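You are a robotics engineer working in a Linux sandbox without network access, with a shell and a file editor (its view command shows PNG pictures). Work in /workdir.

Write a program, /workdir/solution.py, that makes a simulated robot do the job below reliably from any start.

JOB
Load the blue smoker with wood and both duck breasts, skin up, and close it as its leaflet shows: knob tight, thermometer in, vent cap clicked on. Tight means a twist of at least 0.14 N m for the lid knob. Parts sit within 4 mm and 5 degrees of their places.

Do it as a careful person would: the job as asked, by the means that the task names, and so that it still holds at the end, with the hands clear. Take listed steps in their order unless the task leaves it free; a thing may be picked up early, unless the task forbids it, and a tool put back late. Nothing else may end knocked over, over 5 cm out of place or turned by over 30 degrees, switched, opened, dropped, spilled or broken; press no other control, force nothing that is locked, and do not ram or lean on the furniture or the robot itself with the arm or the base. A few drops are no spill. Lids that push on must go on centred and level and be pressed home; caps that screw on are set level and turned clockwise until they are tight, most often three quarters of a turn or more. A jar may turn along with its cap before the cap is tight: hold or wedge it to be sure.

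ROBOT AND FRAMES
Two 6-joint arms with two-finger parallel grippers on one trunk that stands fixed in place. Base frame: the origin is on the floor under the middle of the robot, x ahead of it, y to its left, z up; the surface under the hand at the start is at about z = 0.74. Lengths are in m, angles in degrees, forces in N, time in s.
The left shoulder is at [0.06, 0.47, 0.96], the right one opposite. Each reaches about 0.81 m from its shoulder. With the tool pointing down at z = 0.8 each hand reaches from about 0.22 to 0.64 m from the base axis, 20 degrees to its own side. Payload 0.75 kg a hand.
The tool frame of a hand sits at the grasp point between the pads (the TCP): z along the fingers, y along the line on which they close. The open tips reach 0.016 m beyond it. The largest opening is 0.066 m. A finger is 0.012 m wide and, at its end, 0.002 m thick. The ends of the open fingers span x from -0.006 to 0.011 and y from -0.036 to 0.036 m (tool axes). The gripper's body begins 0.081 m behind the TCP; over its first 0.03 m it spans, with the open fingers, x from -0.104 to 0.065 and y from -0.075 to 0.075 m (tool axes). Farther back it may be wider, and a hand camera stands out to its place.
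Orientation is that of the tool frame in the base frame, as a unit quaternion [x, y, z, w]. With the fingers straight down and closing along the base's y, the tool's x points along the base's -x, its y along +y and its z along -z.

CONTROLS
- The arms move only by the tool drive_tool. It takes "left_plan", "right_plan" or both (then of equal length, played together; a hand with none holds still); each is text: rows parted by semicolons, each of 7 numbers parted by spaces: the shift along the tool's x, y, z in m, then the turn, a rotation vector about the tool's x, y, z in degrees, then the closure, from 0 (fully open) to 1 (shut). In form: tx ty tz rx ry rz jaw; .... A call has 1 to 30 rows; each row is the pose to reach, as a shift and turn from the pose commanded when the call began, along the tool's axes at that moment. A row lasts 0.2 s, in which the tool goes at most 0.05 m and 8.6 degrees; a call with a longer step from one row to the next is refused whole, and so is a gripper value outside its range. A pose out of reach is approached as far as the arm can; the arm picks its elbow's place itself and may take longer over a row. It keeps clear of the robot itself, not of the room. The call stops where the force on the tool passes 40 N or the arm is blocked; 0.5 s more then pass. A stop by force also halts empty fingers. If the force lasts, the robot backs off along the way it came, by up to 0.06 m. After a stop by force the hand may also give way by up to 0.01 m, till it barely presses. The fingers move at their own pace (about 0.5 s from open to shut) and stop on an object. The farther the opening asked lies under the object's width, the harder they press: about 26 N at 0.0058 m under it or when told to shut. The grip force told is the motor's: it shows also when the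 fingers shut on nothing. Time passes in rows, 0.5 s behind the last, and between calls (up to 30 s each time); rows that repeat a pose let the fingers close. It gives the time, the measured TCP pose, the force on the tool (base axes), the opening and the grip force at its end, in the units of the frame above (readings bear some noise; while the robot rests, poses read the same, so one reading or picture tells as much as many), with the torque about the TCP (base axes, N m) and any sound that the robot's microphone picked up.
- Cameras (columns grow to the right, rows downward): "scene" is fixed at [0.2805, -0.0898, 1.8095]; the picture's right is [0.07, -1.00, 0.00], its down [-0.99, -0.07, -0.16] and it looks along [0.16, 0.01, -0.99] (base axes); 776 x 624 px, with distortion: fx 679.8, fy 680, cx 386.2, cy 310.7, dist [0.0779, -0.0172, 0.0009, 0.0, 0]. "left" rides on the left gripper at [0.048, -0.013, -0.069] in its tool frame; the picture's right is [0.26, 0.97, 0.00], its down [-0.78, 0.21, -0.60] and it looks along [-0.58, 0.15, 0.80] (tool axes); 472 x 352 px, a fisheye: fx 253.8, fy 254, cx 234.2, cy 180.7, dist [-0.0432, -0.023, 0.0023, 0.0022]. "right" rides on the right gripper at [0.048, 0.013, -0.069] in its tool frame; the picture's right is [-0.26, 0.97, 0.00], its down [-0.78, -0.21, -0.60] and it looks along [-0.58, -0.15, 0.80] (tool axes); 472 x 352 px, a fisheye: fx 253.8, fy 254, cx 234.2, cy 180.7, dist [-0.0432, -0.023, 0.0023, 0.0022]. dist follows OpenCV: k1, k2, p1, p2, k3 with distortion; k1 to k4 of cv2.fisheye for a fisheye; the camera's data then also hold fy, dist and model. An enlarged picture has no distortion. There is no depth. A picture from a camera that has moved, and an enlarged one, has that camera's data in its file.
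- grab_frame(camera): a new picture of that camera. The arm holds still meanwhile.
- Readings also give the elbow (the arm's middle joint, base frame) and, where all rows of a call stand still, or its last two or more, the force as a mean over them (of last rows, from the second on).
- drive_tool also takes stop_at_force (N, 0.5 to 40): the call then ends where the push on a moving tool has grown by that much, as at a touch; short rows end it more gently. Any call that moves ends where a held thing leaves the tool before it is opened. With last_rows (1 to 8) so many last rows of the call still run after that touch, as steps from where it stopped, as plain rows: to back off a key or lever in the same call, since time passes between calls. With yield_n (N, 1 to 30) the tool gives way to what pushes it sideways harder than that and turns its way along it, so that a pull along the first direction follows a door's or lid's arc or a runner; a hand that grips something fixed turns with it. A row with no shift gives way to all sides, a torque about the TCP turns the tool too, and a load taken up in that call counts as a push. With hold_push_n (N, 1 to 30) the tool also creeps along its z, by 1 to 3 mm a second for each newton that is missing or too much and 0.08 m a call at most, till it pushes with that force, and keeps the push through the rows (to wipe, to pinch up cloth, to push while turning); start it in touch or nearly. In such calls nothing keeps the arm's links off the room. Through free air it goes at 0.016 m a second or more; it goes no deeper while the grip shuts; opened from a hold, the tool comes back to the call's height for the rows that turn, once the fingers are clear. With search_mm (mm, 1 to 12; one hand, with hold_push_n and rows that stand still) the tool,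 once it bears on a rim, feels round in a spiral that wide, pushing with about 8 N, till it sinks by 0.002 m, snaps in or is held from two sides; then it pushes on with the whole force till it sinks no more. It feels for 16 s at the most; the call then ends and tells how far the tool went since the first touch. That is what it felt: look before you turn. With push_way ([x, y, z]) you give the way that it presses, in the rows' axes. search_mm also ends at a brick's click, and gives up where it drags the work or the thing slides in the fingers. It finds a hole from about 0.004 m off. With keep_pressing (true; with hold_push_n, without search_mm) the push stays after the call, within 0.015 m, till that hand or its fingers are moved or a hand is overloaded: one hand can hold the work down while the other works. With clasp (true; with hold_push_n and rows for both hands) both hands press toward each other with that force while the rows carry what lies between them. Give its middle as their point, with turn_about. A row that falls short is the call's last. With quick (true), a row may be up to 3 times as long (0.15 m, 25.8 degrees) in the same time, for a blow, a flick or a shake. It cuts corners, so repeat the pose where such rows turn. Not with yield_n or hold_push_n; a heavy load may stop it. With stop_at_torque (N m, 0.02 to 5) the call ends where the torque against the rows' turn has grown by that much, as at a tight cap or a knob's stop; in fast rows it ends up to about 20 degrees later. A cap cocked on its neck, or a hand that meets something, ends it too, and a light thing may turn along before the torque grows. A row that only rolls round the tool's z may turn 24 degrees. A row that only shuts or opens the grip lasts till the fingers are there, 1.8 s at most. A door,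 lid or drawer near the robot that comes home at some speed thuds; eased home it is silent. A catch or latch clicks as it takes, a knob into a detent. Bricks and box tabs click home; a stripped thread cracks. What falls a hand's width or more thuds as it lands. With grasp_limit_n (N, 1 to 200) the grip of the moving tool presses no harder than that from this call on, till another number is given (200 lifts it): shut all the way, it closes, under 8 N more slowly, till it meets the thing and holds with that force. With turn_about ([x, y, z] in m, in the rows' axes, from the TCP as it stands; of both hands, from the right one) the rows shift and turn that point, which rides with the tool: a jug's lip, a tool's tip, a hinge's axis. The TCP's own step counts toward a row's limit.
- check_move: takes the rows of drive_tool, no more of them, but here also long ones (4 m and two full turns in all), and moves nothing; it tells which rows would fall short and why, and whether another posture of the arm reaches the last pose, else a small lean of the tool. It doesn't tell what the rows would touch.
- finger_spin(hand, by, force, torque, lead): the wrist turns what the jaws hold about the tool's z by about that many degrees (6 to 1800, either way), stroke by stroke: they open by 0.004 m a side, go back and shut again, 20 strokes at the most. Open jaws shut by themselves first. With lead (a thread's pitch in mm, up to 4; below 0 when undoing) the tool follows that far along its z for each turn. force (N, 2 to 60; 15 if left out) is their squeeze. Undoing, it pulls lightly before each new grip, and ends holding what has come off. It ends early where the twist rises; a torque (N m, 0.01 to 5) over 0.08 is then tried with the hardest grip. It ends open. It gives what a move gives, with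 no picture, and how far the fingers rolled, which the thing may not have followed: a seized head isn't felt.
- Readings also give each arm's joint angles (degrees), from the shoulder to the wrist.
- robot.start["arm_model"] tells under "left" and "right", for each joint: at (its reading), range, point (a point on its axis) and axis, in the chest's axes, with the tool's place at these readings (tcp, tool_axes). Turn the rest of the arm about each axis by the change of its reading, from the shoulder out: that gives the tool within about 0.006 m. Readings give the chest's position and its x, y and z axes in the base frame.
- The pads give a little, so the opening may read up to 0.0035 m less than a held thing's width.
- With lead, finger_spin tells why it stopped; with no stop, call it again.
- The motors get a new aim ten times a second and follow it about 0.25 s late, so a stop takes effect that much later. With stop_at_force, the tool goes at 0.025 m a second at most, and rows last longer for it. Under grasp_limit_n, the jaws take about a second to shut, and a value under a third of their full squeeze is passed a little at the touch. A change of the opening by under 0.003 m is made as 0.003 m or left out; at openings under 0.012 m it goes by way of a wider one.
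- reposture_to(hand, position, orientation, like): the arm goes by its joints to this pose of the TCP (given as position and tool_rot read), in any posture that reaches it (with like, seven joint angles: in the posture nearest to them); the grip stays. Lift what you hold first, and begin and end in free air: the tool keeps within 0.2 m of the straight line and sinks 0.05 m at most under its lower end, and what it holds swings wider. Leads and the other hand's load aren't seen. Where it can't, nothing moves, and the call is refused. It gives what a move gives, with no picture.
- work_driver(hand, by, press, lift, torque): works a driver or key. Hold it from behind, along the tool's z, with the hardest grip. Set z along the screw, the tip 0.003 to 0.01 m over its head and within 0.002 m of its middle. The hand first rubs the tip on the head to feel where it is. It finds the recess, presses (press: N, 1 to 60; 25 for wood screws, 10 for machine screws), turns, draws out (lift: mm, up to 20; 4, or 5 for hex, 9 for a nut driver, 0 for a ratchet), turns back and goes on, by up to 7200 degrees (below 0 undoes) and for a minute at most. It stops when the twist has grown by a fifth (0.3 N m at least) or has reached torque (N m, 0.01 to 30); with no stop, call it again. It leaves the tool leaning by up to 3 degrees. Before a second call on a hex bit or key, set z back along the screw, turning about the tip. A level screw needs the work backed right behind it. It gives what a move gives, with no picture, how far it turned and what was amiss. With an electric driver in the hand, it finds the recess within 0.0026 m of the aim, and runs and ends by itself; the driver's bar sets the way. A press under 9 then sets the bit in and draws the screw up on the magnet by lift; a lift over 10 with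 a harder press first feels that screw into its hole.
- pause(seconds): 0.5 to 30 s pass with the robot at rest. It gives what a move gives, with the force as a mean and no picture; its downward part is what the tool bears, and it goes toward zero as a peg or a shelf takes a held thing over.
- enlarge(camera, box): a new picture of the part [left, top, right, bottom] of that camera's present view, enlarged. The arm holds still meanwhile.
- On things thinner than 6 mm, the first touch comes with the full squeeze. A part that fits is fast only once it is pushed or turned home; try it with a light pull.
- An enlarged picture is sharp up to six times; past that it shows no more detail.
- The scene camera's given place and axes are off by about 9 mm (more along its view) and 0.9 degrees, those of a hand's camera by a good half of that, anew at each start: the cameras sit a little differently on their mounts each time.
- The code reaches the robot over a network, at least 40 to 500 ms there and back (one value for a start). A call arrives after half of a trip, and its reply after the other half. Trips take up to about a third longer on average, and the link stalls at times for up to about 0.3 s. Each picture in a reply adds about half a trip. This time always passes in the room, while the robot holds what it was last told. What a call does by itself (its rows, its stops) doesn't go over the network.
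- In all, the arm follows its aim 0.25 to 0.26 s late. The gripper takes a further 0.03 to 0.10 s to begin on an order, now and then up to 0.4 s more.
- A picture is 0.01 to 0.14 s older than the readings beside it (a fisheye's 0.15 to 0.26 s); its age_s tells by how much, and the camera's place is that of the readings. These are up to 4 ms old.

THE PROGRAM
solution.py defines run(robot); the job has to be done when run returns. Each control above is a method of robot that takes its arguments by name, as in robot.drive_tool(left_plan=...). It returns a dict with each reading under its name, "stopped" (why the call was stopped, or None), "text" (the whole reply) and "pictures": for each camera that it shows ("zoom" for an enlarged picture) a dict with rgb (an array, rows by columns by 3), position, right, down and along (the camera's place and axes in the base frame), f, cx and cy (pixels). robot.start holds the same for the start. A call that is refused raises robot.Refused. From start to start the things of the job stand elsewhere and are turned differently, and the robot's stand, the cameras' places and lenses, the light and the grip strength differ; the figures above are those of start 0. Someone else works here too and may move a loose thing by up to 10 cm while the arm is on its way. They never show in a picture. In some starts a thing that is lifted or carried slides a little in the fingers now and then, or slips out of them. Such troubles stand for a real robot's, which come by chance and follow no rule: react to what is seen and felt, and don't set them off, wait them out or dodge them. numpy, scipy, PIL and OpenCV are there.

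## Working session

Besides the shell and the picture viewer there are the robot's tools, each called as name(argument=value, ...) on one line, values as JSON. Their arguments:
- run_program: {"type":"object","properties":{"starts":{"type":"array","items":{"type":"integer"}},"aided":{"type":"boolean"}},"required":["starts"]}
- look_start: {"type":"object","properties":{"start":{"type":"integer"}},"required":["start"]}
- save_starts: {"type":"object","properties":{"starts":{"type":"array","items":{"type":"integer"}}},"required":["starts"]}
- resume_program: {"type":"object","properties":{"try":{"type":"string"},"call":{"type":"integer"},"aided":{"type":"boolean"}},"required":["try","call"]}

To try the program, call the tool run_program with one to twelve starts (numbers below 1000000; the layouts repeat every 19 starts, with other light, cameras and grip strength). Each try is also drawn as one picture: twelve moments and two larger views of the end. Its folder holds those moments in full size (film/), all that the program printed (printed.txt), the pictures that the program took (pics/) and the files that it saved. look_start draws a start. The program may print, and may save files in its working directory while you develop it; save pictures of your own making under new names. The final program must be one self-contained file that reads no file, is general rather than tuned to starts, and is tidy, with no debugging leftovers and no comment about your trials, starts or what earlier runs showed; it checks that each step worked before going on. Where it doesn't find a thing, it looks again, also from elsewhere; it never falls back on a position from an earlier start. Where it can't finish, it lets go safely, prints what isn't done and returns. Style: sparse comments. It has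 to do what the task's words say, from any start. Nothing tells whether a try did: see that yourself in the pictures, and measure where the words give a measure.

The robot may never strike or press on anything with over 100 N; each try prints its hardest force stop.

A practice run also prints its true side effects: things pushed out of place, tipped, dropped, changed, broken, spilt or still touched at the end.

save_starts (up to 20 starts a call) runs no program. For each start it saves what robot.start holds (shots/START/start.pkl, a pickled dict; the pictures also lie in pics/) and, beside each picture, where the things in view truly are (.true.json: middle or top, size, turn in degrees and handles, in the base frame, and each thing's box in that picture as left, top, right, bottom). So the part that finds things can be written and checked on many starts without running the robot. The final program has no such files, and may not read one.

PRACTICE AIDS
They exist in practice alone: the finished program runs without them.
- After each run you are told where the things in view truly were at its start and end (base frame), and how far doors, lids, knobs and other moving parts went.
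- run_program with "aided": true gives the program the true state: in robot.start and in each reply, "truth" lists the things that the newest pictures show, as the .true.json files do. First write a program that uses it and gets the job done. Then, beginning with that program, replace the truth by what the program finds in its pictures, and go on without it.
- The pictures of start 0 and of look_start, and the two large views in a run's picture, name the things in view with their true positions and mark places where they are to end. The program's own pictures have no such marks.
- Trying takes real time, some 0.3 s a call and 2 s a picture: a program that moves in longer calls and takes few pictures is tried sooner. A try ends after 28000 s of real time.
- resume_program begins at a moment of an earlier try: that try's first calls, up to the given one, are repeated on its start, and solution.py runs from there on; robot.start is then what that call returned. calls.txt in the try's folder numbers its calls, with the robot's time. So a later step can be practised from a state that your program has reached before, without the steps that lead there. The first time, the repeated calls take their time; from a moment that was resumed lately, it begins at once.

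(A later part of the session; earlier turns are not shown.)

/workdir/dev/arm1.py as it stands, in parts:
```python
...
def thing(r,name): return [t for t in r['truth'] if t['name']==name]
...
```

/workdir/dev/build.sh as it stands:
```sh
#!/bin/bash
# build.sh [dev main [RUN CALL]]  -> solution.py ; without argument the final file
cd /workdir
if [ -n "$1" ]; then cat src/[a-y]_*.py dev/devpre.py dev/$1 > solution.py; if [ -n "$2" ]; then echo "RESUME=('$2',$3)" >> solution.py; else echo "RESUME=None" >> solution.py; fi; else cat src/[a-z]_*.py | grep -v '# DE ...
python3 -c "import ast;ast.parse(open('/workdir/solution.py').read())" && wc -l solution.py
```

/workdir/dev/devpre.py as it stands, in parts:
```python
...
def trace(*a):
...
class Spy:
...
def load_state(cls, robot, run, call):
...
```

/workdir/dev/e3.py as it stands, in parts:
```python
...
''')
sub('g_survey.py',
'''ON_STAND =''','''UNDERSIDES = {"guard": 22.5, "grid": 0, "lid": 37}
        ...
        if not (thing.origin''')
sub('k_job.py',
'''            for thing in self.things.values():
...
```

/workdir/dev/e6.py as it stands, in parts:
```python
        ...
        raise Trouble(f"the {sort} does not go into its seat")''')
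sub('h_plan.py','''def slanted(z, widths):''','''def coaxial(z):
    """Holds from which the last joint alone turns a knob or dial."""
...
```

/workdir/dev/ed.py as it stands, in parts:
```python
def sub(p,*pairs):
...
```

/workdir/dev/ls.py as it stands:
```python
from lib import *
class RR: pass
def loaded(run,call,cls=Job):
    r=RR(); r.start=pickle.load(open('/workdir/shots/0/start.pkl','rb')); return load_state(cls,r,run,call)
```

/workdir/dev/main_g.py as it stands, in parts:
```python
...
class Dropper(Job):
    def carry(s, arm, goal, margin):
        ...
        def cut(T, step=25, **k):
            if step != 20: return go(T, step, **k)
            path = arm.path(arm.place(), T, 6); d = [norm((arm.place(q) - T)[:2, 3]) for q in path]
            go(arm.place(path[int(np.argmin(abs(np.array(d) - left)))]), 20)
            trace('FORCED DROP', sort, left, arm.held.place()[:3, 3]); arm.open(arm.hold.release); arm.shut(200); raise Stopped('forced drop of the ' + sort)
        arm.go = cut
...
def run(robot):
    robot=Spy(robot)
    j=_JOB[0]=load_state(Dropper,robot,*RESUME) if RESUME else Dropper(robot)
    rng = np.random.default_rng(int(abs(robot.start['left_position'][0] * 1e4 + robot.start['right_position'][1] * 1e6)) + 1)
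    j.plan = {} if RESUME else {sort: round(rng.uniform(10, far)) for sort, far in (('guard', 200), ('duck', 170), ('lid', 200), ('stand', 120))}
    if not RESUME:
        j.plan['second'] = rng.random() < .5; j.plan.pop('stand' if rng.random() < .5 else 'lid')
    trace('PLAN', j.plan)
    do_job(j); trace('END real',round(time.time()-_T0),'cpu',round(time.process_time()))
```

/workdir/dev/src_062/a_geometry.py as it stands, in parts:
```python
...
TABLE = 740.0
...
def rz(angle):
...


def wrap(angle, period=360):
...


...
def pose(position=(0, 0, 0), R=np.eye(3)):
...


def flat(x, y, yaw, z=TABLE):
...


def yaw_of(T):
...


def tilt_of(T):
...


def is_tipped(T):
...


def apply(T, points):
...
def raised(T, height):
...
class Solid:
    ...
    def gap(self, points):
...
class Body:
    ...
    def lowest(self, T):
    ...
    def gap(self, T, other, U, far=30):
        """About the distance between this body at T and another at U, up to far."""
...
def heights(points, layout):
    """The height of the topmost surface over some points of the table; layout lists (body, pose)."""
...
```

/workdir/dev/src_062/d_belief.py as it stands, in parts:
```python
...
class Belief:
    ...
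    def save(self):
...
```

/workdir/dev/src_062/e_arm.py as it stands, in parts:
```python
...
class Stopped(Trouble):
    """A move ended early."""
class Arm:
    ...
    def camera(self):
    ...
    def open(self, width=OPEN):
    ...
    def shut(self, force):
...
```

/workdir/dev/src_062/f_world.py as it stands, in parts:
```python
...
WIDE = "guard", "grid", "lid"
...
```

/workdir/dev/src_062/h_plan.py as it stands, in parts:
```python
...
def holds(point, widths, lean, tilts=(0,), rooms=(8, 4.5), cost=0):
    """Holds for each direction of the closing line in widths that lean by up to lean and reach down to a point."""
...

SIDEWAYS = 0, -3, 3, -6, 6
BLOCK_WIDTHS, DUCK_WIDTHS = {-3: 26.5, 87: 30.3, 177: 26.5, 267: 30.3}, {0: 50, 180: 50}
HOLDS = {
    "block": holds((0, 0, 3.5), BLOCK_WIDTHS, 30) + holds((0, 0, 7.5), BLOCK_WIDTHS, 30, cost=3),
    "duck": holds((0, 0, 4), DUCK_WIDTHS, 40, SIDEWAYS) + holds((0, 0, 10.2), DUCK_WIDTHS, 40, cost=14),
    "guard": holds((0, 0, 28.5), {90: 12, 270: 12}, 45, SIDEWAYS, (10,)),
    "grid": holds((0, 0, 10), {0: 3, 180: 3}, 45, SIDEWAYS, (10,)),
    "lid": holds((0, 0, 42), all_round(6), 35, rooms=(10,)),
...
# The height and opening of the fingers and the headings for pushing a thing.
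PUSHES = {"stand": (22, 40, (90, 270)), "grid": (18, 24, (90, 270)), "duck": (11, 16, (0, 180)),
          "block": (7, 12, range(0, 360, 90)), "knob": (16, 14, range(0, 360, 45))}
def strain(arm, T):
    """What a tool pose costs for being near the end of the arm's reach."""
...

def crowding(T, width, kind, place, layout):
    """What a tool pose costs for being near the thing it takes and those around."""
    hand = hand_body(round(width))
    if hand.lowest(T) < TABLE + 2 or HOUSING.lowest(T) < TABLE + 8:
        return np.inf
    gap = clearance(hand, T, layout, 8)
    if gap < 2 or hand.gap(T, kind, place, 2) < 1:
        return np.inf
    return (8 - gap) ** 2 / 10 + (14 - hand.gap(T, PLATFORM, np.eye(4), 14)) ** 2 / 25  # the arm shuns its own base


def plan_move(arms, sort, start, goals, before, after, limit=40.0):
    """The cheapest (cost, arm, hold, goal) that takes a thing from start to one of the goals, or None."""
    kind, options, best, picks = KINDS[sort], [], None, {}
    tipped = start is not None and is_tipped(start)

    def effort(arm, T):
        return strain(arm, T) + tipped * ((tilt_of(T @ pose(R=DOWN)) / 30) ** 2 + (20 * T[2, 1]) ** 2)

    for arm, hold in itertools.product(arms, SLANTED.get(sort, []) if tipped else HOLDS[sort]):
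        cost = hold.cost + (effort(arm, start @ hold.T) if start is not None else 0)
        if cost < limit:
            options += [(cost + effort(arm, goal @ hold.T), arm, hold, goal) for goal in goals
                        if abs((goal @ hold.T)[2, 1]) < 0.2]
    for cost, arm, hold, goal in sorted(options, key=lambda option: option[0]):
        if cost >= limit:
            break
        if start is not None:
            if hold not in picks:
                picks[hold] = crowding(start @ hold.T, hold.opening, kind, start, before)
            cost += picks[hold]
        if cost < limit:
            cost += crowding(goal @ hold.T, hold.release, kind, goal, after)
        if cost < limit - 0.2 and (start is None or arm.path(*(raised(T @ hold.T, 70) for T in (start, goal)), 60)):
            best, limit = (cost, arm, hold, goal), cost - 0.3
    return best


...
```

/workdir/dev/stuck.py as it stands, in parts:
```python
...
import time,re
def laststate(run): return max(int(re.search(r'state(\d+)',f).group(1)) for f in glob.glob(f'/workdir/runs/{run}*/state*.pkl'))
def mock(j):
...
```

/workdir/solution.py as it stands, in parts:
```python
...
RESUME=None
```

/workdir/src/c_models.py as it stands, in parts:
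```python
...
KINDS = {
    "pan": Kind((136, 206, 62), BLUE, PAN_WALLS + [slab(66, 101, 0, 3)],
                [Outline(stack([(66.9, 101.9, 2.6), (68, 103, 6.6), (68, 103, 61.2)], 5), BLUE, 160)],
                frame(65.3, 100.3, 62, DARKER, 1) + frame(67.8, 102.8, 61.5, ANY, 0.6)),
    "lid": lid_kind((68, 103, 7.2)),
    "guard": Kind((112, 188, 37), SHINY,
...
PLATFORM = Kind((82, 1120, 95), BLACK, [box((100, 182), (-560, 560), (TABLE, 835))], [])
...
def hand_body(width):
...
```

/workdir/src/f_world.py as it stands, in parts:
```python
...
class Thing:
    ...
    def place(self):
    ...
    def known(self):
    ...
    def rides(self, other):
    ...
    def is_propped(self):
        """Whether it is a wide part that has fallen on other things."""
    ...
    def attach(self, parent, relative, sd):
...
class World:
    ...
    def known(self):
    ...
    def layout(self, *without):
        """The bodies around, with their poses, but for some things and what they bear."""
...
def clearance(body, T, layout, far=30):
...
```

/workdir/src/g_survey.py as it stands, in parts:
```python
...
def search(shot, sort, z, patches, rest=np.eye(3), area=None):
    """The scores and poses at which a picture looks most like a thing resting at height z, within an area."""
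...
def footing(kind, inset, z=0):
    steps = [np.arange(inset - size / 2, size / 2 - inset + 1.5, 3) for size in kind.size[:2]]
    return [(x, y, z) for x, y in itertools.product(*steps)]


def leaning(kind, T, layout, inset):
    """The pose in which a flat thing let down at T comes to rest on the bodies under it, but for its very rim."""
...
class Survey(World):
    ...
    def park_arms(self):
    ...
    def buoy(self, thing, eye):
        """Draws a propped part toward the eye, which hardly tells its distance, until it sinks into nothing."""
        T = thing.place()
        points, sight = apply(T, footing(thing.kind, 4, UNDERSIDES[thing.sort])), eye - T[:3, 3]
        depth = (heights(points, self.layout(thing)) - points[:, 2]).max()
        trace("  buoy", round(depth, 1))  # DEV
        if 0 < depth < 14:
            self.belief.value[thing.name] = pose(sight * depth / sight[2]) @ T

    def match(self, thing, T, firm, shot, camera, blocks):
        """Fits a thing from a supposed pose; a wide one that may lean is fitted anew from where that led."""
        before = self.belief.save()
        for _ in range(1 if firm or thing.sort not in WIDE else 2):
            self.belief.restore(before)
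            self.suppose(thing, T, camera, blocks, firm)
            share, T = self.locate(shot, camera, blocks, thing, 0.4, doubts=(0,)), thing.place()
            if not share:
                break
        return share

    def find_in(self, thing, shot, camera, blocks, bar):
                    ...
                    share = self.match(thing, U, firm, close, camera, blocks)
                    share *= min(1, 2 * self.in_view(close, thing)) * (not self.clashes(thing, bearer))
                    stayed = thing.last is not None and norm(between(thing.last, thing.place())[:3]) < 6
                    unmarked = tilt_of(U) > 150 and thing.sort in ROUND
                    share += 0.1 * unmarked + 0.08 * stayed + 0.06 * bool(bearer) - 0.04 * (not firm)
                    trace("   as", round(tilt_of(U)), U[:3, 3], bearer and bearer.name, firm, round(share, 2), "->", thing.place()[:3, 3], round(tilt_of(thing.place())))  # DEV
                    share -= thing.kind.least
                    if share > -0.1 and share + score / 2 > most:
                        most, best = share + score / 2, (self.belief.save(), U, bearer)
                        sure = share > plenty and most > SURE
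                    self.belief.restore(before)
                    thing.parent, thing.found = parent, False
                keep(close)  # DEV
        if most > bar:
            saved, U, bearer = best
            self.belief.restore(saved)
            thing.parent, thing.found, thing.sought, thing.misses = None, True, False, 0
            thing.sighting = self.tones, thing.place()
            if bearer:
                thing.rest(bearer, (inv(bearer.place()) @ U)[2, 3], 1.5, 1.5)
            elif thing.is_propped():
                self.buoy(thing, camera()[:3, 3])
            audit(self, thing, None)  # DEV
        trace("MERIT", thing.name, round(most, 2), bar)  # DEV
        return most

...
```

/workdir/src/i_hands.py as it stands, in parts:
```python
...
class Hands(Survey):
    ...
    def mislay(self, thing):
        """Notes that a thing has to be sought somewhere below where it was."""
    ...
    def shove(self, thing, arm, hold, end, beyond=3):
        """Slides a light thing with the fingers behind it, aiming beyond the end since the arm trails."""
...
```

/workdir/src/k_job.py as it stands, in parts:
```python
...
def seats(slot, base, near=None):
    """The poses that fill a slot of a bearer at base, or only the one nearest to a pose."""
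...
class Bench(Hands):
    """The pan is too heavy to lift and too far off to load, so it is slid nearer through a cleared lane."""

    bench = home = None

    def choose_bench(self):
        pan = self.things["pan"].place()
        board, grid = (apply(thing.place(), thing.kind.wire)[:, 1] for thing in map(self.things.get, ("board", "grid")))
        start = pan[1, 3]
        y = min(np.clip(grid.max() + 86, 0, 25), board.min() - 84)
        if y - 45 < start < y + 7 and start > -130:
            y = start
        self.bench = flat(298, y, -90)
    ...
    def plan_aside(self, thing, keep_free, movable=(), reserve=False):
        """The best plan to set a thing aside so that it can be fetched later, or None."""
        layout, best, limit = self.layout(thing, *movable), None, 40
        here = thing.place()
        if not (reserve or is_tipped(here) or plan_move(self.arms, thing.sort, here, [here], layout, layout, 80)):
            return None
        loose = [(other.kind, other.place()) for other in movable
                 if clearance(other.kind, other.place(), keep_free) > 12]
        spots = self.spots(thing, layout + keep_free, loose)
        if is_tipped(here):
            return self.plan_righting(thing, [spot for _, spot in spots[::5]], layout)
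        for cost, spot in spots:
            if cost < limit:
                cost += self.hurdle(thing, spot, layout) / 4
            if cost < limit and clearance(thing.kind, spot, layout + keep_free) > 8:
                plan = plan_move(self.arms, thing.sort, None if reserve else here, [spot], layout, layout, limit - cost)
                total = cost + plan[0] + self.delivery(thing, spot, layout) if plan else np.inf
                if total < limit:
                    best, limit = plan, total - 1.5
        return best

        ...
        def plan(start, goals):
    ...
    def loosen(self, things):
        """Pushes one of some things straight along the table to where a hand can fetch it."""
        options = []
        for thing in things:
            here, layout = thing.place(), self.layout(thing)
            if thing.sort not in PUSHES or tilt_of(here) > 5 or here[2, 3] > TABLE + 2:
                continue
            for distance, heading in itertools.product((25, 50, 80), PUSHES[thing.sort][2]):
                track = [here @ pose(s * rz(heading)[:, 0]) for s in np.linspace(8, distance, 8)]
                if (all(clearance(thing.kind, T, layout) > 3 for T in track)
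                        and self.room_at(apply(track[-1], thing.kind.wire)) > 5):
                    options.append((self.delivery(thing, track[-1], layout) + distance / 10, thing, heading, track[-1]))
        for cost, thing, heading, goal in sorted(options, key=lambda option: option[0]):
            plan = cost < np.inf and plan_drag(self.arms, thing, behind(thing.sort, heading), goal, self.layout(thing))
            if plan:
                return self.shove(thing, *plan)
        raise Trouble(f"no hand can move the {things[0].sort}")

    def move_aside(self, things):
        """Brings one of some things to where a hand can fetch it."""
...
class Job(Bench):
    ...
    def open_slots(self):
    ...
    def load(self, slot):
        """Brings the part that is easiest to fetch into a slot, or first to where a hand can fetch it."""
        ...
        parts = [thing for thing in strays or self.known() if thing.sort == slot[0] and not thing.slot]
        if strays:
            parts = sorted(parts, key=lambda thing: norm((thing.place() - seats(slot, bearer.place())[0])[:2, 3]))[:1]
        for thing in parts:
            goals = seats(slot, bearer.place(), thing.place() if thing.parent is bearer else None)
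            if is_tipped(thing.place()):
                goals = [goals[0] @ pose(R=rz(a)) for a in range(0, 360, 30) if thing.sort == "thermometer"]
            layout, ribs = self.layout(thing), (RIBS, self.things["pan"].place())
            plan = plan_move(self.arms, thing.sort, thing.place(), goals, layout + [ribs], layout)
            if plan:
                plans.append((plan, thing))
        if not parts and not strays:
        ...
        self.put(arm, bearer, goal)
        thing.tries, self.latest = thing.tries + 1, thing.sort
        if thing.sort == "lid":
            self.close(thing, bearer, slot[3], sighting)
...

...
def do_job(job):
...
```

View /workdir/dev/v.png

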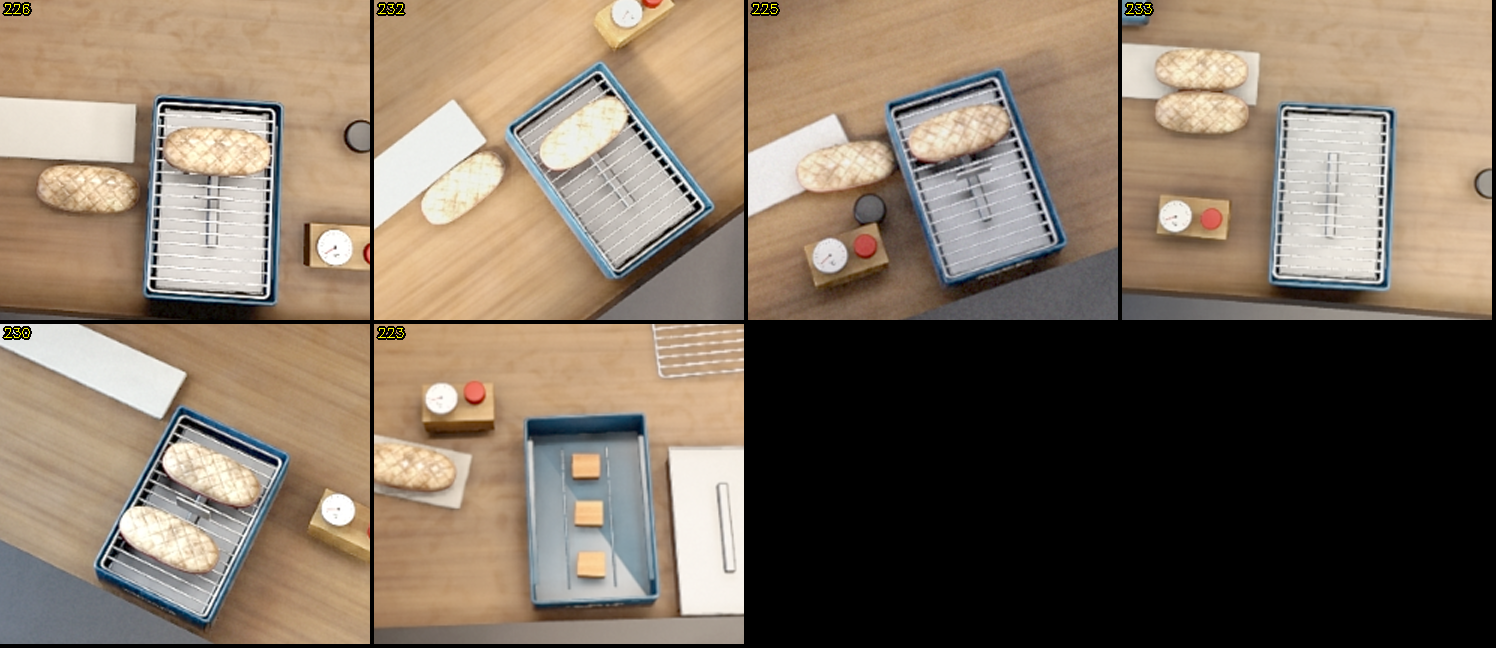

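```bash
cd /workdir/dev; cat > why2.py <<'E'
from stuck import *
for run in sys.argv[1:]:
    j=loaded(run,laststate(run)); slot=j.open_slots()[0]
    for t in [t for t in j.known() if t.sort==slot[0] and not t.slot]:
        T=t.place(); layout=j.layout(t); names=['platform']+[o.name for o in j.known() if not o.rides(t)]
        print(run,t.name,T[:3,3],round(tilt_of(T),1), [(o.name,round(t.kind.gap(T,o.kind,o.place(),30),1)) for o in j.known() if o is not t and t.kind.gap(T,o.kind,o.place(),30)<25])
        rows=[]
        for arm in j.arms:
            for h in HOLDS[t.sort]:
                U=T@h.T; s=strain(arm,U)
                if s==np.inf: continue
                hand=hand_body(round(h.opening))
                g=sorted((round(hand.gap(U,b,V,8),1),n) for n,(b,V) in zip(names,layout))[0]
                low=hand.lowest(U)-TABLE; own=hand.gap(U,t.kind,T,2)
                rows.append((min(g[0]-2,low-2,own-1),round(h.cost+s,1),arm.name,h.note,h.point[2].round(1),g,round(low,1),round(own,1)))
        for r in sorted(rows,key=lambda r:-r[0])[:4]: print('   ',r[1:])
E
python3 why2.py 064_start226 064_start232 064_start225 064_start233 064_start230 064_start223
```

```text
064_start226 duck 2 [300.96  32.13 740.17] 2.9 [('pan', np.float64(10.6)), ('guard', np.float64(23.9)), ('board', np.float64(2.5))]
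    (np.float64(15.1), 'left', (0, 5, 4.5), np.float64(10.6), (np.float64(1.2), 'board'), np.float64(9.1), 2)
    (np.float64(15.2), 'left', (0, 10, 4.5), np.float64(11.0), (np.float64(1.2), 'board'), np.float64(9.1), 2)
    (np.float64(15.6), 'left', (0, 15, 4.5), np.float64(11.4), (np.float64(1.2), 'board'), np.float64(9.1), 2)
    (np.float64(16.0), 'left', (0, 20, 4.5), np.float64(11.8), (np.float64(1.2), 'board'), np.float64(9.1), 2)
064_start232 duck 1 [375.71  88.49 739.64] 3.5 [('pan', np.float64(17.5)), ('board', np.float64(-1.1))]
    (np.float64(16.7), 'left', (0, 20, 4.5), np.float64(11.8), (np.float64(-0.6), 'board'), np.float64(8.0), 2)
    (np.float64(15.6), 'left', (0, 15, 4.5), np.float64(11.4), (np.float64(-0.6), 'board'), np.float64(8.0), 2)
    (np.float64(15.2), 'left', (0, 10, 4.5), np.float64(11.0), (np.float64(-0.6), 'board'), np.float64(8.0), 2)
    (np.float64(15.1), 'left', (0, 5, 4.5), np.float64(10.6), (np.float64(-0.6), 'board'), np.float64(8.0), 2)
064_start225 duck 2 [359.38 146.06 738.9 ] 8.5 [('pan', np.float64(1.7)), ('guard', np.float64(14.2)), ('grid', np.float64(24.9)), ('board', np.float64(-11.1)), ('knob', np.float64(11.4))]
    (np.float64(1.8), 'left', (-180, 10, 4.5), np.float64(4.8), (np.float64(-1.7), 'board'), np.float64(-0.2), 2)
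    (np.float64(3.2), 'left', (0, 6, 4.5), np.float64(4.0), (np.float64(-1.8), 'board'), np.float64(1.5), 2)
    (np.float64(3.2), 'left', (180, 6, 4.5), np.float64(4.0), (np.float64(-1.8), 'board'), np.float64(1.5), 2)
    (np.float64(1.8), 'left', (0, 10, 4.5), np.float64(4.8), (np.float64(-1.9), 'board'), np.float64(-0.2), 2)
064_start233 duck 1 [430.57 161.89 747.95] 0.0 [('board', np.float64(-0.5)), ('duck 2', np.float64(-0.8))]
    (np.float64(15.1), 'left', (0, 5, 4.5), np.float64(10.6), (np.float64(-3.0), 'duck 2'), np.float64(18.1), 2)
    (np.float64(15.1), 'left', (180, 5, 4.5), np.float64(10.6), (np.float64(-3.0), 'duck 2'), np.float64(18.1), 2)
    (np.float64(16.0), 'left', (0, 20, 4.5), np.float64(11.8), (np.float64(-3.1), 'duck 2'), np.float64(18.1), 2)
    (np.float64(15.6), 'left', (0, 15, 4.5), np.float64(11.4), (np.float64(-3.1), 'duck 2'), np.float64(18.1), 2)
064_start233 duck 2 [384.02 158.4  739.73] 3.7 [('board', np.float64(-9.1)), ('duck 1', np.float64(-0.8))]
    (np.float64(15.6), 'left', (0, 15, 4.5), np.float64(11.4), (np.float64(-8.8), 'duck 1'), np.float64(8.2), 2)
    (np.float64(16.1), 'left', (0, 20, 4.5), np.float64(11.8), (np.float64(-8.9), 'duck 1'), np.float64(8.2), 2)
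    (np.float64(15.6), 'left', (180, 15, 4.5), np.float64(11.4), (np.float64(-8.9), 'duck 1'), np.float64(8.2), 2)
    (np.float64(16.0), 'left', (180, 15, 4.5), np.float64(11.4), (np.float64(-8.9), 'duck 1'), np.float64(7.9), 2)
064_start230 duck 1 [257.53 -20.86 788.01] 0.0 [('pan', np.float64(0.6)), ('guard', np.float64(7.1)), ('grid', np.float64(-0.3))]
    (np.float64(3.2), 'left', (0, 6, 4.5), np.float64(4.0), (np.float64(0.7), 'grid'), np.float64(48.7), 2)
    (np.float64(3.3), 'left', (0, 8, 4.5), np.float64(4.4), (np.float64(0.7), 'grid'), np.float64(48.7), 2)
    (np.float64(5.4), 'right', (0, 6, 4.5), np.float64(4.0), (np.float64(0.7), 'grid'), np.float64(48.7), 2)
    (np.float64(3.3), 'right', (180, 8, 4.5), np.float64(4.4), (np.float64(0.7), 'grid'), np.float64(48.7), 2)
064_start223 guard [ 274.15 -155.51  736.17] 5.4 [('pan', np.float64(23.1)), ('knob', np.float64(-13.1))]
    (np.float64(6.4), 'right', (-88, 31, 10), np.float64(30.9), (np.float64(0.8), 'knob'), np.float64(21.0), np.float64(0.1))
    (np.float64(7.4), 'right', (-88, 35, 10), np.float64(31.3), (np.float64(0.8), 'knob'), np.float64(21.0), np.float64(0.1))
    (np.float64(5.5), 'right', (-89, 26, 10), np.float64(30.5), (np.float64(0.7), 'knob'), np.float64(21.0), np.float64(0.1))
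    (np.float64(3.2), 'right', (91, 21, 10), np.float64(30.1), (np.float64(0.6), 'knob'), np.float64(21.0), np.float64(0.1))
```

```bash
cd /workdir/dev; cp -r ../src src_064; cat ed.py; cat ../src/d_belief.py | sed -n 1,70p; cat > e_dk.py <<'E'
from ed import sub
sub('g_survey.py',
'''    return [(x, y, z) for x, y in itertools.product(*steps)]
''','''    a, b = kind.size[:2] / 2 - inset
    return [(x, y, z) for x, y in itertools.product(*steps) if kind is not KINDS["duck"] or np.hypot(x / a, y / b) < 1.1]
''',
'''        depth = (heights(points, self.layout(thing)) - points[:, 2]).max()
''','''        depth = (heights(points, self.layout(thing)) - points[:, 2]).max(initial=TABLE - thing.kind.lowest(T))
''',
'''    def match(self, thing, T, firm, shot, camera, blocks):
''','''    def bed(self, thing, eye):
        """Lays a breast on what is under it, since its outline hardly tells its height and tilt."""
        kind, T = thing.kind, thing.place()
        sight = apply(T, kind.middle) - eye
        for _ in range(2):
            middle = eye + sight * (apply(T, kind.middle) - eye)[2] / sight[2]
            T = leaning(kind, flat(*middle[:2], yaw_of(T)), self.layout(thing)[1:], 7)
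        T[:2, 3] += (middle - apply(T, kind.middle))[:2]
        trace("  bed", T[:3, 3], round(tilt_of(T), 1))  # DEV
        if tilt_of(T) < 22:
            thing.attach(None, T, [3, 3, 0.7, 2, 1, 3])

    def match(self, thing, T, firm, shot, camera, blocks):
''',
'''most, best = share + score / 2, (self.belief.save(), U, bearer)''','''most, best = share + score / 2, (self.belief.save(), U, bearer, firm)''',
'''            saved, U, bearer = best
''','''            saved, U, bearer, firm = best
''',
'''            elif thing.is_propped():
                self.buoy(thing, camera()[:3, 3])
''','''            elif thing.sort in WIDE and (thing.is_propped() or not firm):
                self.buoy(thing, camera()[:3, 3])
            elif thing.sort == "duck" and not (firm or is_tipped(U)):
                self.bed(thing, camera()[:3, 3])
''')
sub('h_plan.py',
'''    "duck": holds((0, 0, 4), DUCK_WIDTHS, 40, SIDEWAYS) + holds((0, 0, 10.2), DUCK_WIDTHS, 40, cost=14),
''','''    "duck": holds((0, 0, 4), DUCK_WIDTHS, 40, SIDEWAYS) + holds((0, 0, 7), DUCK_WIDTHS, 40, (0, -6, 6), cost=7)
    + holds((0, 0, 10.2), DUCK_WIDTHS, 40, cost=14) + holds((0, 0, 12), DUCK_WIDTHS, 40, cost=20),
''',
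'''"duck": (11, 16, (0, 180)),''','''"duck": (12, 16, range(0, 360, 90)),''',
'''    if gap < 2 or hand.gap(T, kind, place, 2) < 1:
        return np.inf
    return (8 - gap) ** 2 / 10 + (14 - hand.gap(T, PLATFORM, np.eye(4), 14)) ** 2 / 25  # the arm shuns its own base
''','''    if gap < -0.5 or hand.gap(T, kind, place, 2) < 1:
        return np.inf
    base = hand.gap(T, PLATFORM, np.eye(4), 14)  # the arm shuns it
    return (8 - gap) ** 2 / 10 + BRUSHING * (gap < 2) + (14 - base) ** 2 / 25
''',
'''SIDEWAYS = 0, -3, 3, -6, 6
''','''LIMIT, BRUSHING = 40, 45  # the most a plan may cost as a rule, and the cost of fingers that may brush a neighbour
SIDEWAYS = 0, -3, 3, -6, 6
''',
'limit=40.0):','limit=LIMIT):')
sub('k_job.py',
'''self.layout(thing, *movable), None, 40''','''self.layout(thing, *movable), None, LIMIT''',
'''    bench = home = None
''','''    bench, home, cornered = None, None, False
''',
'''            if thing.sort not in PUSHES or tilt_of(here) > 5 or here[2, 3] > TABLE + 2:
                continue
            for distance, heading in itertools.product((25, 50, 80), PUSHES[thing.sort][2]):
                track = [here @ pose(s * rz(heading)[:, 0]) for s in np.linspace(8, distance, 8)]
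                if (all(clearance(thing.kind, T, layout) > 3 for T in track)
''','''            tilt, z = (22, 10) if thing.sort == "duck" else (5, 2)  # a breast may lie on its board
            if thing.sort not in PUSHES or tilt_of(here) > tilt or here[2, 3] > TABLE + z:
                continue
            least = min(3, clearance(thing.kind, here, layout) - 1)
            for distance, heading in itertools.product((25, 50, 80), PUSHES[thing.sort][2]):
                track = [pose(s * rz(yaw_of(here) + heading)[:, 0]) @ here for s in np.linspace(8, distance, 8)]
                if (all(clearance(thing.kind, T, layout) > least for T in track)
''',
'''                return self.shove(thing, *plan)
        raise''','''                self.shove(thing, *plan)
                return self.mislay(thing) if thing.sort == "duck" else None
        self.cornered = True
        raise''',
'''goals, layout + [ribs], layout)
''','''goals, layout + [ribs], layout,
                             LIMIT + BRUSHING * self.cornered)
''',
'''        thing.tries, self.latest = thing.tries + 1, thing.sort
''','''        thing.tries, self.latest, self.cornered = thing.tries + 1, thing.sort, False
''')
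E
python3 e_dk.py; cat lib.py | head -30; grep -n "def load_state" -A28 devpre.py
```

```text
def sub(p,*pairs):
    p='/workdir/src/'+p; s=open(p).read()
    for a,b in zip(pairs[::2],pairs[1::2]):
        assert s.count(a)==1,(p,a,s.count(a))
        s=s.replace(a,b)
    open(p,'w').write(s)


# ---------------------------------------------------------------- arm geometry

UPPER, BEND, FORE, HAND = 305.85, 11.227, 300.0, 199.7


def chain(side, q):
    """The tool's pose, and a point on and the direction of each joint's axis."""
    waist = rz(q[0])
    forearm = waist @ ry(q[1] + q[2])
    rolled = forearm @ rz(q[3])
    tool = rolled @ ry(q[4]) @ rz(q[5])
    shoulder = np.array([60, 470 * side, 960.0])
    elbow = shoulder + UPPER * (waist @ ry(q[1] + BEND))[:, 2]
    wrist = elbow + FORE * forearm[:, 2]
    return (pose(wrist + HAND * tool[:, 2], tool), np.array([shoulder, shoulder, elbow, wrist, wrist, wrist]),
            np.array([EZ, waist[:, 1], waist[:, 1], forearm[:, 2], rolled[:, 1], tool[:, 2]]))


def fk(side, q):
    return chain(side, q)[0]


def jacobian(side, q):
    T, points, axes = chain(side, q)
    return np.r_[np.radians(np.cross(axes, T[:3, 3] - points).T), axes.T]


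def ik(side, T):
    w = T[:3, 3] - HAND * T[:3, 2] - [60, 470 * side, 960]
    cosine = (w @ w - UPPER ** 2 - FORE ** 2) / (2 * UPPER * FORE)
    if abs(cosine) >= 1:
        return None
    bend = np.arccos(cosine)
    upper = np.arctan2(np.hypot(w[0], w[1]), w[2]) - np.arctan2(FORE * np.sin(bend), UPPER + FORE * cosine)
    waist, upper, bend = np.degrees([np.arctan2(w[1], w[0]), upper, bend])
    M = (rz(waist) @ ry(upper + bend)).T @ T[:3, :3]
    wrist = [np.arctan2(M[1, 2], M[0, 2]), np.arccos(np.clip(M[2, 2], -1, 1)), np.arctan2(M[2, 1], -M[2, 0])]
    return np.r_[waist, upper - BEND, bend + BEND, np.degrees(wrist)]


def joint_loads(side, q):
    """How much of the arm's weight each joint bears, about 1 at full stretch."""
    outward = fk(side, q)[:3, 2] @ rz(q[0])[:, 0]
    upper, fore = np.sin(np.radians([q[1] + BEND, q[1] + q[2]]))
    return np.array([0, 0.6 * upper + 0.4 * fore + 0.1 * outward, fore + 0.25 * outward, 0, outward, 0])


# ---------------------------------------------------------------- estimation

class Belief:
    """An extended Kalman filter over named vectors and poses."""

    def __init__(self):
        self.value, self.slots, self.cov = {}, {}, np.zeros((0, 0))

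    def __getitem__(self, name):
        return self.value[name]

    def save(self):
        return dict(self.value), self.cov.copy()

    def restore(self, saved):
        self.value, self.cov = dict(saved[0]), saved[1].copy()

    def moved(self, name, step):
        value = self.value[name]
        return nudge(value, step) if value.ndim == 2 else value + step

import glob,pickle,sys,json
DBG=[]
for _f in sorted(glob.glob('/workdir/src/[a-y]_*.py')): exec(compile(open(_f).read(),_f,'exec'))
np.set_printoptions(precision=2,suppress=True,linewidth=170)
NAMES={'smoker pan':'pan','cherry wood block':'block','drip guard':'guard','wire smoker grid':'grid','cured duck breast':'duck','smoker lid':'lid','lid thermometer':'thermometer','lid knob':'knob','vent cap':'cap','thermometer stand':'stand','narrow meat board':'board'}
def tpose(t): return flat(t['centre'][0]*1000,t['centre'][1]*1000,t['yaw'],t['foot_top_z'][0]*1000)
def readT(r,h): return pose(np.array(r[h+'_position'])*1000,Rotation.from_quat(r[h+'_tool_rot']).as_matrix())
def readq(r,h):
    side=1 if h=='left' else -1
    q=np.array(r[h+'_joint angles'])[[0,1,3,4,5,6]]*[-side,1,1,-side,1,-side]
    J=jacobian(side,q)/.04; e=between(fk(side,q),readT(r,h))/.04
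    return q+np.linalg.solve(J.T@J+np.eye(6)/.035**2,J.T@e)
def show(shot,dbg=(),k=1,gamma=.65,mask=False,crop=0):
    im=(255*(shot.lens['rgb'][:,:,::-1]/255)**gamma).astype('u1')
    if mask: im[shot.free==0]=im[shot.free==0]//2+np.array([60,0,60],'u1')
    im=cv2.resize(im,None,fx=k,fy=k,interpolation=cv2.INTER_CUBIC if k>1 else cv2.INTER_AREA); U=[]
    for s,u,w in dbg:
        if s is not shot: continue
        U.append(u)
        for x,a in zip(u,w): cv2.circle(im,(int((x[0]+.5)*k*8-4),int((x[1]+.5)*k*8-4)),8,(0,255,0) if a>.3 else (0,0,255),-1,cv2.LINE_AA,3)
    if crop and U:
        U=np.vstack(U)*k; lo=np.maximum(0,U.min(0)-crop).astype(int); hi=(U.max(0)+crop).astype(int); im=im[lo[1]:hi[1],lo[0]:hi[0]]
    return im
def pack(ims,W=1500,out='/workdir/dev/v.png'):
    rows=[];cur=[]
    for i in ims:
        if cur and sum(x.shape[1]+4 for x in cur)+i.shape[1]>W: rows.append(cur);cur=[]
        cur.append(i)
    rows.append(cur); o=[]
    for r in rows:
55:def load_state(cls, robot, run, call):
56-    import glob
57-    d = pickle.load(open(glob.glob('/workdir/runs/%s*/state%03d.pkl' % (run, call))[0], 'rb'))
58-    robot.start = dict(robot.start, pictures={'scene': d['lens']}); job = cls(robot); job.belief.__dict__.update(d['belief']); job.__dict__.update({k: v for k, v in d['job'].items() if k != 'snapped'}); _CALLS[0] = d['calls']
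59-    for n, v, _ in d['things']: job.things[n].__dict__.update(v)
60-    every = job.things | {a.name: a for a in job.arms}
61-    for n, _, p in d['things']: job.things[n].parent = every.get(p)
62-    if job.things['pan'].parent: job.things['lid'].kind = CLOSED
63-    for a, v in zip(job.arms, d['arms']): a.__dict__.update(v); a.held = every.get(a.held); a.reply = robot.start
64-    return job
```

```bash
cd /workdir/dev; cat > e_dk2.py <<'E'
from ed import sub
sub('h_plan.py',
'''    if gap < -0.5 or hand.gap(T, kind, place, 2) < 1:
        return np.inf
    base = hand.gap(T, PLATFORM, np.eye(4), 14)  # the arm shuns it
    return (8 - gap) ** 2 / 10 + BRUSHING * (gap < 2) + (14 - base) ** 2 / 25
''','''    if gap < least or hand.gap(T, kind, place, 2) < 1:
        return np.inf
    return (8 - gap) ** 2 / 10 + (14 - hand.gap(T, PLATFORM, np.eye(4), 14)) ** 2 / 25  # the arm shuns its own base
''',
'''LIMIT, BRUSHING = 40, 45  # the most a plan may cost as a rule, and the cost of fingers that may brush a neighbour
''','',
'limit=LIMIT):','limit=40.0, least=2):',
'def crowding(T, width, kind, place, layout):','def crowding(T, width, kind, place, layout, least=2):',
'crowding(start @ hold.T, hold.opening, kind, start, before)','crowding(start @ hold.T, hold.opening, kind, start, before, least)')
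sub('k_job.py',
'''self.layout(thing, *movable), None, LIMIT''','''self.layout(thing, *movable), None, 40''',
'''                return self.mislay(thing) if thing.sort == "duck" else None
''','''                if thing.sort == "duck":  # it may have slid off the board
                    self.mislay(thing)
                return
''',
'''                             LIMIT + BRUSHING * self.cornered)
''','''                             least=-0.5 if self.cornered else 2)
''')
E
python3 e_dk2.py
cat > mcd.py <<'E'
# Monte-Carlo of where a dropped duck may lie, and whether the mocked job gets it in
from stuck import *
import io,contextlib
rng=np.random.default_rng(int(sys.argv[1])); N=int(sys.argv[2]); out=[]
def duckstates(run):
    r=[]
    for f in sorted(glob.glob(run+'/state*.pkl')):
        n=int(re.search(r'state(\d+)',f).group(1)); d=pickle.load(open(f,'rb'))
        sl={nm:v['slot'] for nm,v,_ in d['things']}
        if sl['grid'] and not (sl['duck 1'] and sl['duck 2']): r.append(n)
    return r
runs=sorted(glob.glob('/workdir/runs/063_*')+glob.glob('/workdir/runs/059_*'))
for it in range(N):
    run=runs[rng.integers(len(runs))]; S=duckstates(run); name=run.split('/')[-1]
    if not S: continue
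    n=S[rng.integers(len(S))]; j=loaded(name,n); slot=j.open_slots()[0]
    if slot[0]!='duck': continue
    ds=[t for t in j.known() if t.sort=='duck' and not t.slot]; pan=j.things['pan'].place()
    t=min(ds,key=lambda t:norm((t.place()-pan)[:2,3])) if rng.random()<.7 else ds[-1]
    goal=seats(slot,pan,t.place())[0]; lay=j.layout(t)[1:]
    for _ in range(200):
        s=rng.random()**1.5; a,b=t.place(),goal
        xy=a[:2,3]*(1-s)+b[:2,3]*s+rng.normal(0,[14,8]); T=flat(*xy,yaw_of(a)+s*wrap(yaw_of(b)-yaw_of(a),180)+rng.normal(0,8))
        T=leaning(t.kind,T,lay,4)
        if tilt_of(T)<30 and clearance(t.kind,raised(T,3),lay)>-1.5: break
    else: continue
    t.attach(None,T,[1]*6); mock(j); j.mislay=lambda th:th.attach(None,leaning(th.kind,flat(*th.place()[:2,3],yaw_of(th.place())),j.layout(th)[1:],4),[1]*6)
    near=[(o.name,round(float(t.kind.gap(T,o.kind,o.place(),30)),1)) for o in j.known() if o is not t and t.kind.gap(T,o.kind,o.place(),30)<12]
    buf=io.StringIO(); t0=time.time(); tr=0
    with contextlib.redirect_stdout(buf):
        for k in range(9):
            slot=j.open_slots()[0]
            if slot[0]!='duck': break
            try: j.load(slot)
            except Trouble as e:
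                print('TROUBLE',e); tr+=1
                if tr>1: break
    ok=j.open_slots()[0][0]!='duck'; txt=buf.getvalue()
    out.append(ok); acts=re.findall(r'GRASP \w+|SHOVE \w+|TROUBLE|put None',txt); hz=re.findall(r'GRASP duck.*?\[ *\S+ +\S+ +(\S+) *\]',txt)
    print('OK ' if ok else 'BAD',name,n,t.name,'s %.2f'%s,T[:3,3].round(),'yaw %.0f tilt %.0f'%(yaw_of(T),tilt_of(T)),near,' '.join(a.replace('GRASP ','G:').replace('SHOVE ','S:') for a in acts),hz,'%.0fs'%(time.time()-t0),flush=True)
    if not ok: pickle.dump((name,n,t.name,T),open('/workdir/dev/mcd_%s_%d.pkl'%(sys.argv[1],it),'wb'))
print(np.mean(out),len(out))
E
(timeout 400 python3 mcd.py 1 70 > o1.txt 2>&1 &); timeout 400 python3 mcd.py 2 70 > o2.txt 2>&1; sleep 5; cat o1.txt o2.txt | grep -v "^OK.*\] G:duck\( G:duck\)\? \[" | cut -c1-230; cat o1.txt o2.txt | grep -c ^OK
```

```text
OK  059_start176 480 duck 2 s 0.56 [384. 124. 746.] yaw -84 tilt 14 [('pan', 5.5), ('board', -0.0), ('duck 1', 0.7)] S:duck G:duck G:duck ['4.83', '4.42'] 8s
OK  059_start177 656 duck 1 s 0.16 [375. 190. 747.] yaw -90 tilt 19 [('board', -0.4)] S:duck G:duck ['10.62'] 2s
OK  063_start218 625 duck 2 s 0.34 [328. 131. 746.] yaw -91 tilt 6 [('pan', 8.1), ('board', -0.1)] TROUBLE G:duck ['7.42'] 4s
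BAD 059_start177 656 duck 1 s 0.94 [261.  28. 795.] yaw -97 tilt 8 [('pan', -0.3), ('guard', 10.3), ('grid', -0.2)] TROUBLE TROUBLE [] 4s
0.9846153846153847 65
BAD 059_start176 480 duck 2 s 0.32 [383. 218. 752.] yaw -81 tilt 23 [('board', 3.7), ('duck 1', 0.1)] S:duck G:duck TROUBLE TROUBLE ['4.42'] 16s
OK  059_start184 457 duck 2 s 1.00 [326.   6. 788.] yaw -84 tilt 0 [('pan', -0.6), ('guard', 7.1), ('grid', -0.2)] TROUBLE G:duck G:duck ['4.42', '4.'] 3s
OK  059_start185 514 duck 1 s 0.89 [256.  14. 795.] yaw -94 tilt 8 [('pan', -0.4), ('guard', 10.7), ('grid', -0.2)] TROUBLE G:duck ['4.42'] 3s
OK  063_start214 524 duck 1 s 0.96 [266.   6. 788.] yaw -96 tilt 0 [('pan', 0.9), ('guard', 7.2), ('grid', -0.0)] TROUBLE G:duck ['4.'] 3s
0.9852941176470589 68
131
```

```bash
cd /workdir/dev; cat > main_h.py <<'E'

# forced drops of each duck somewhere on its way; stops before the lid
class Dropper(Job):
    def carry(s, arm, goal, margin):
        end = goal @ s.belief[arm.held.name]
        near = norm((end - s.things['pan'].place())[:2, 3]) < 60
        if arm.held.name not in s.plan or not near: return super().carry(arm, goal, margin)
        go = arm.go; share = s.plan.pop(arm.held.name)
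        def cut(T, step=25, **k):
            if step != 20: return go(T, step, **k)
            path = arm.path(arm.place(), T, 6)
            go(arm.place(path[int(share * (len(path) - 1))]), 20)
            trace('FORCED DROP', 'duck', share, arm.held.place()[:3, 3]); arm.open(arm.hold.release); arm.shut(200); raise Stopped('forced drop of the duck')
        arm.go = cut
        try: super().carry(arm, goal, margin)
        finally: del arm.go
    def load(s, slot):
        if slot[0] == 'lid': raise SystemExit
        return super().load(slot)
def run(robot):
    robot=Spy(robot)
    j=_JOB[0]=load_state(Dropper,robot,*RESUME) if RESUME else Dropper(robot)
    rng = np.random.default_rng(int(abs(robot.start['left_position'][0] * 1e4 + robot.start['right_position'][1] * 1e6)) + 1)
    j.plan = {} if RESUME else {name: round(rng.uniform(0.05, 0.95), 2) for name in ('duck 1', 'duck 2')}
    trace('PLAN', j.plan)
    try: do_job(j)
    except SystemExit: print('Ducks are in.'); j.park_arms()
    trace('END real',round(time.time()-_T0),'cpu',round(time.process_time()))
E
./build.sh main_h.py; rm -rf ../runs/05[0-8]*/pics; df -h . | tail -1
```

```text
2555 solution.py
/dev/vda        252G   45G   38G  55% /
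```

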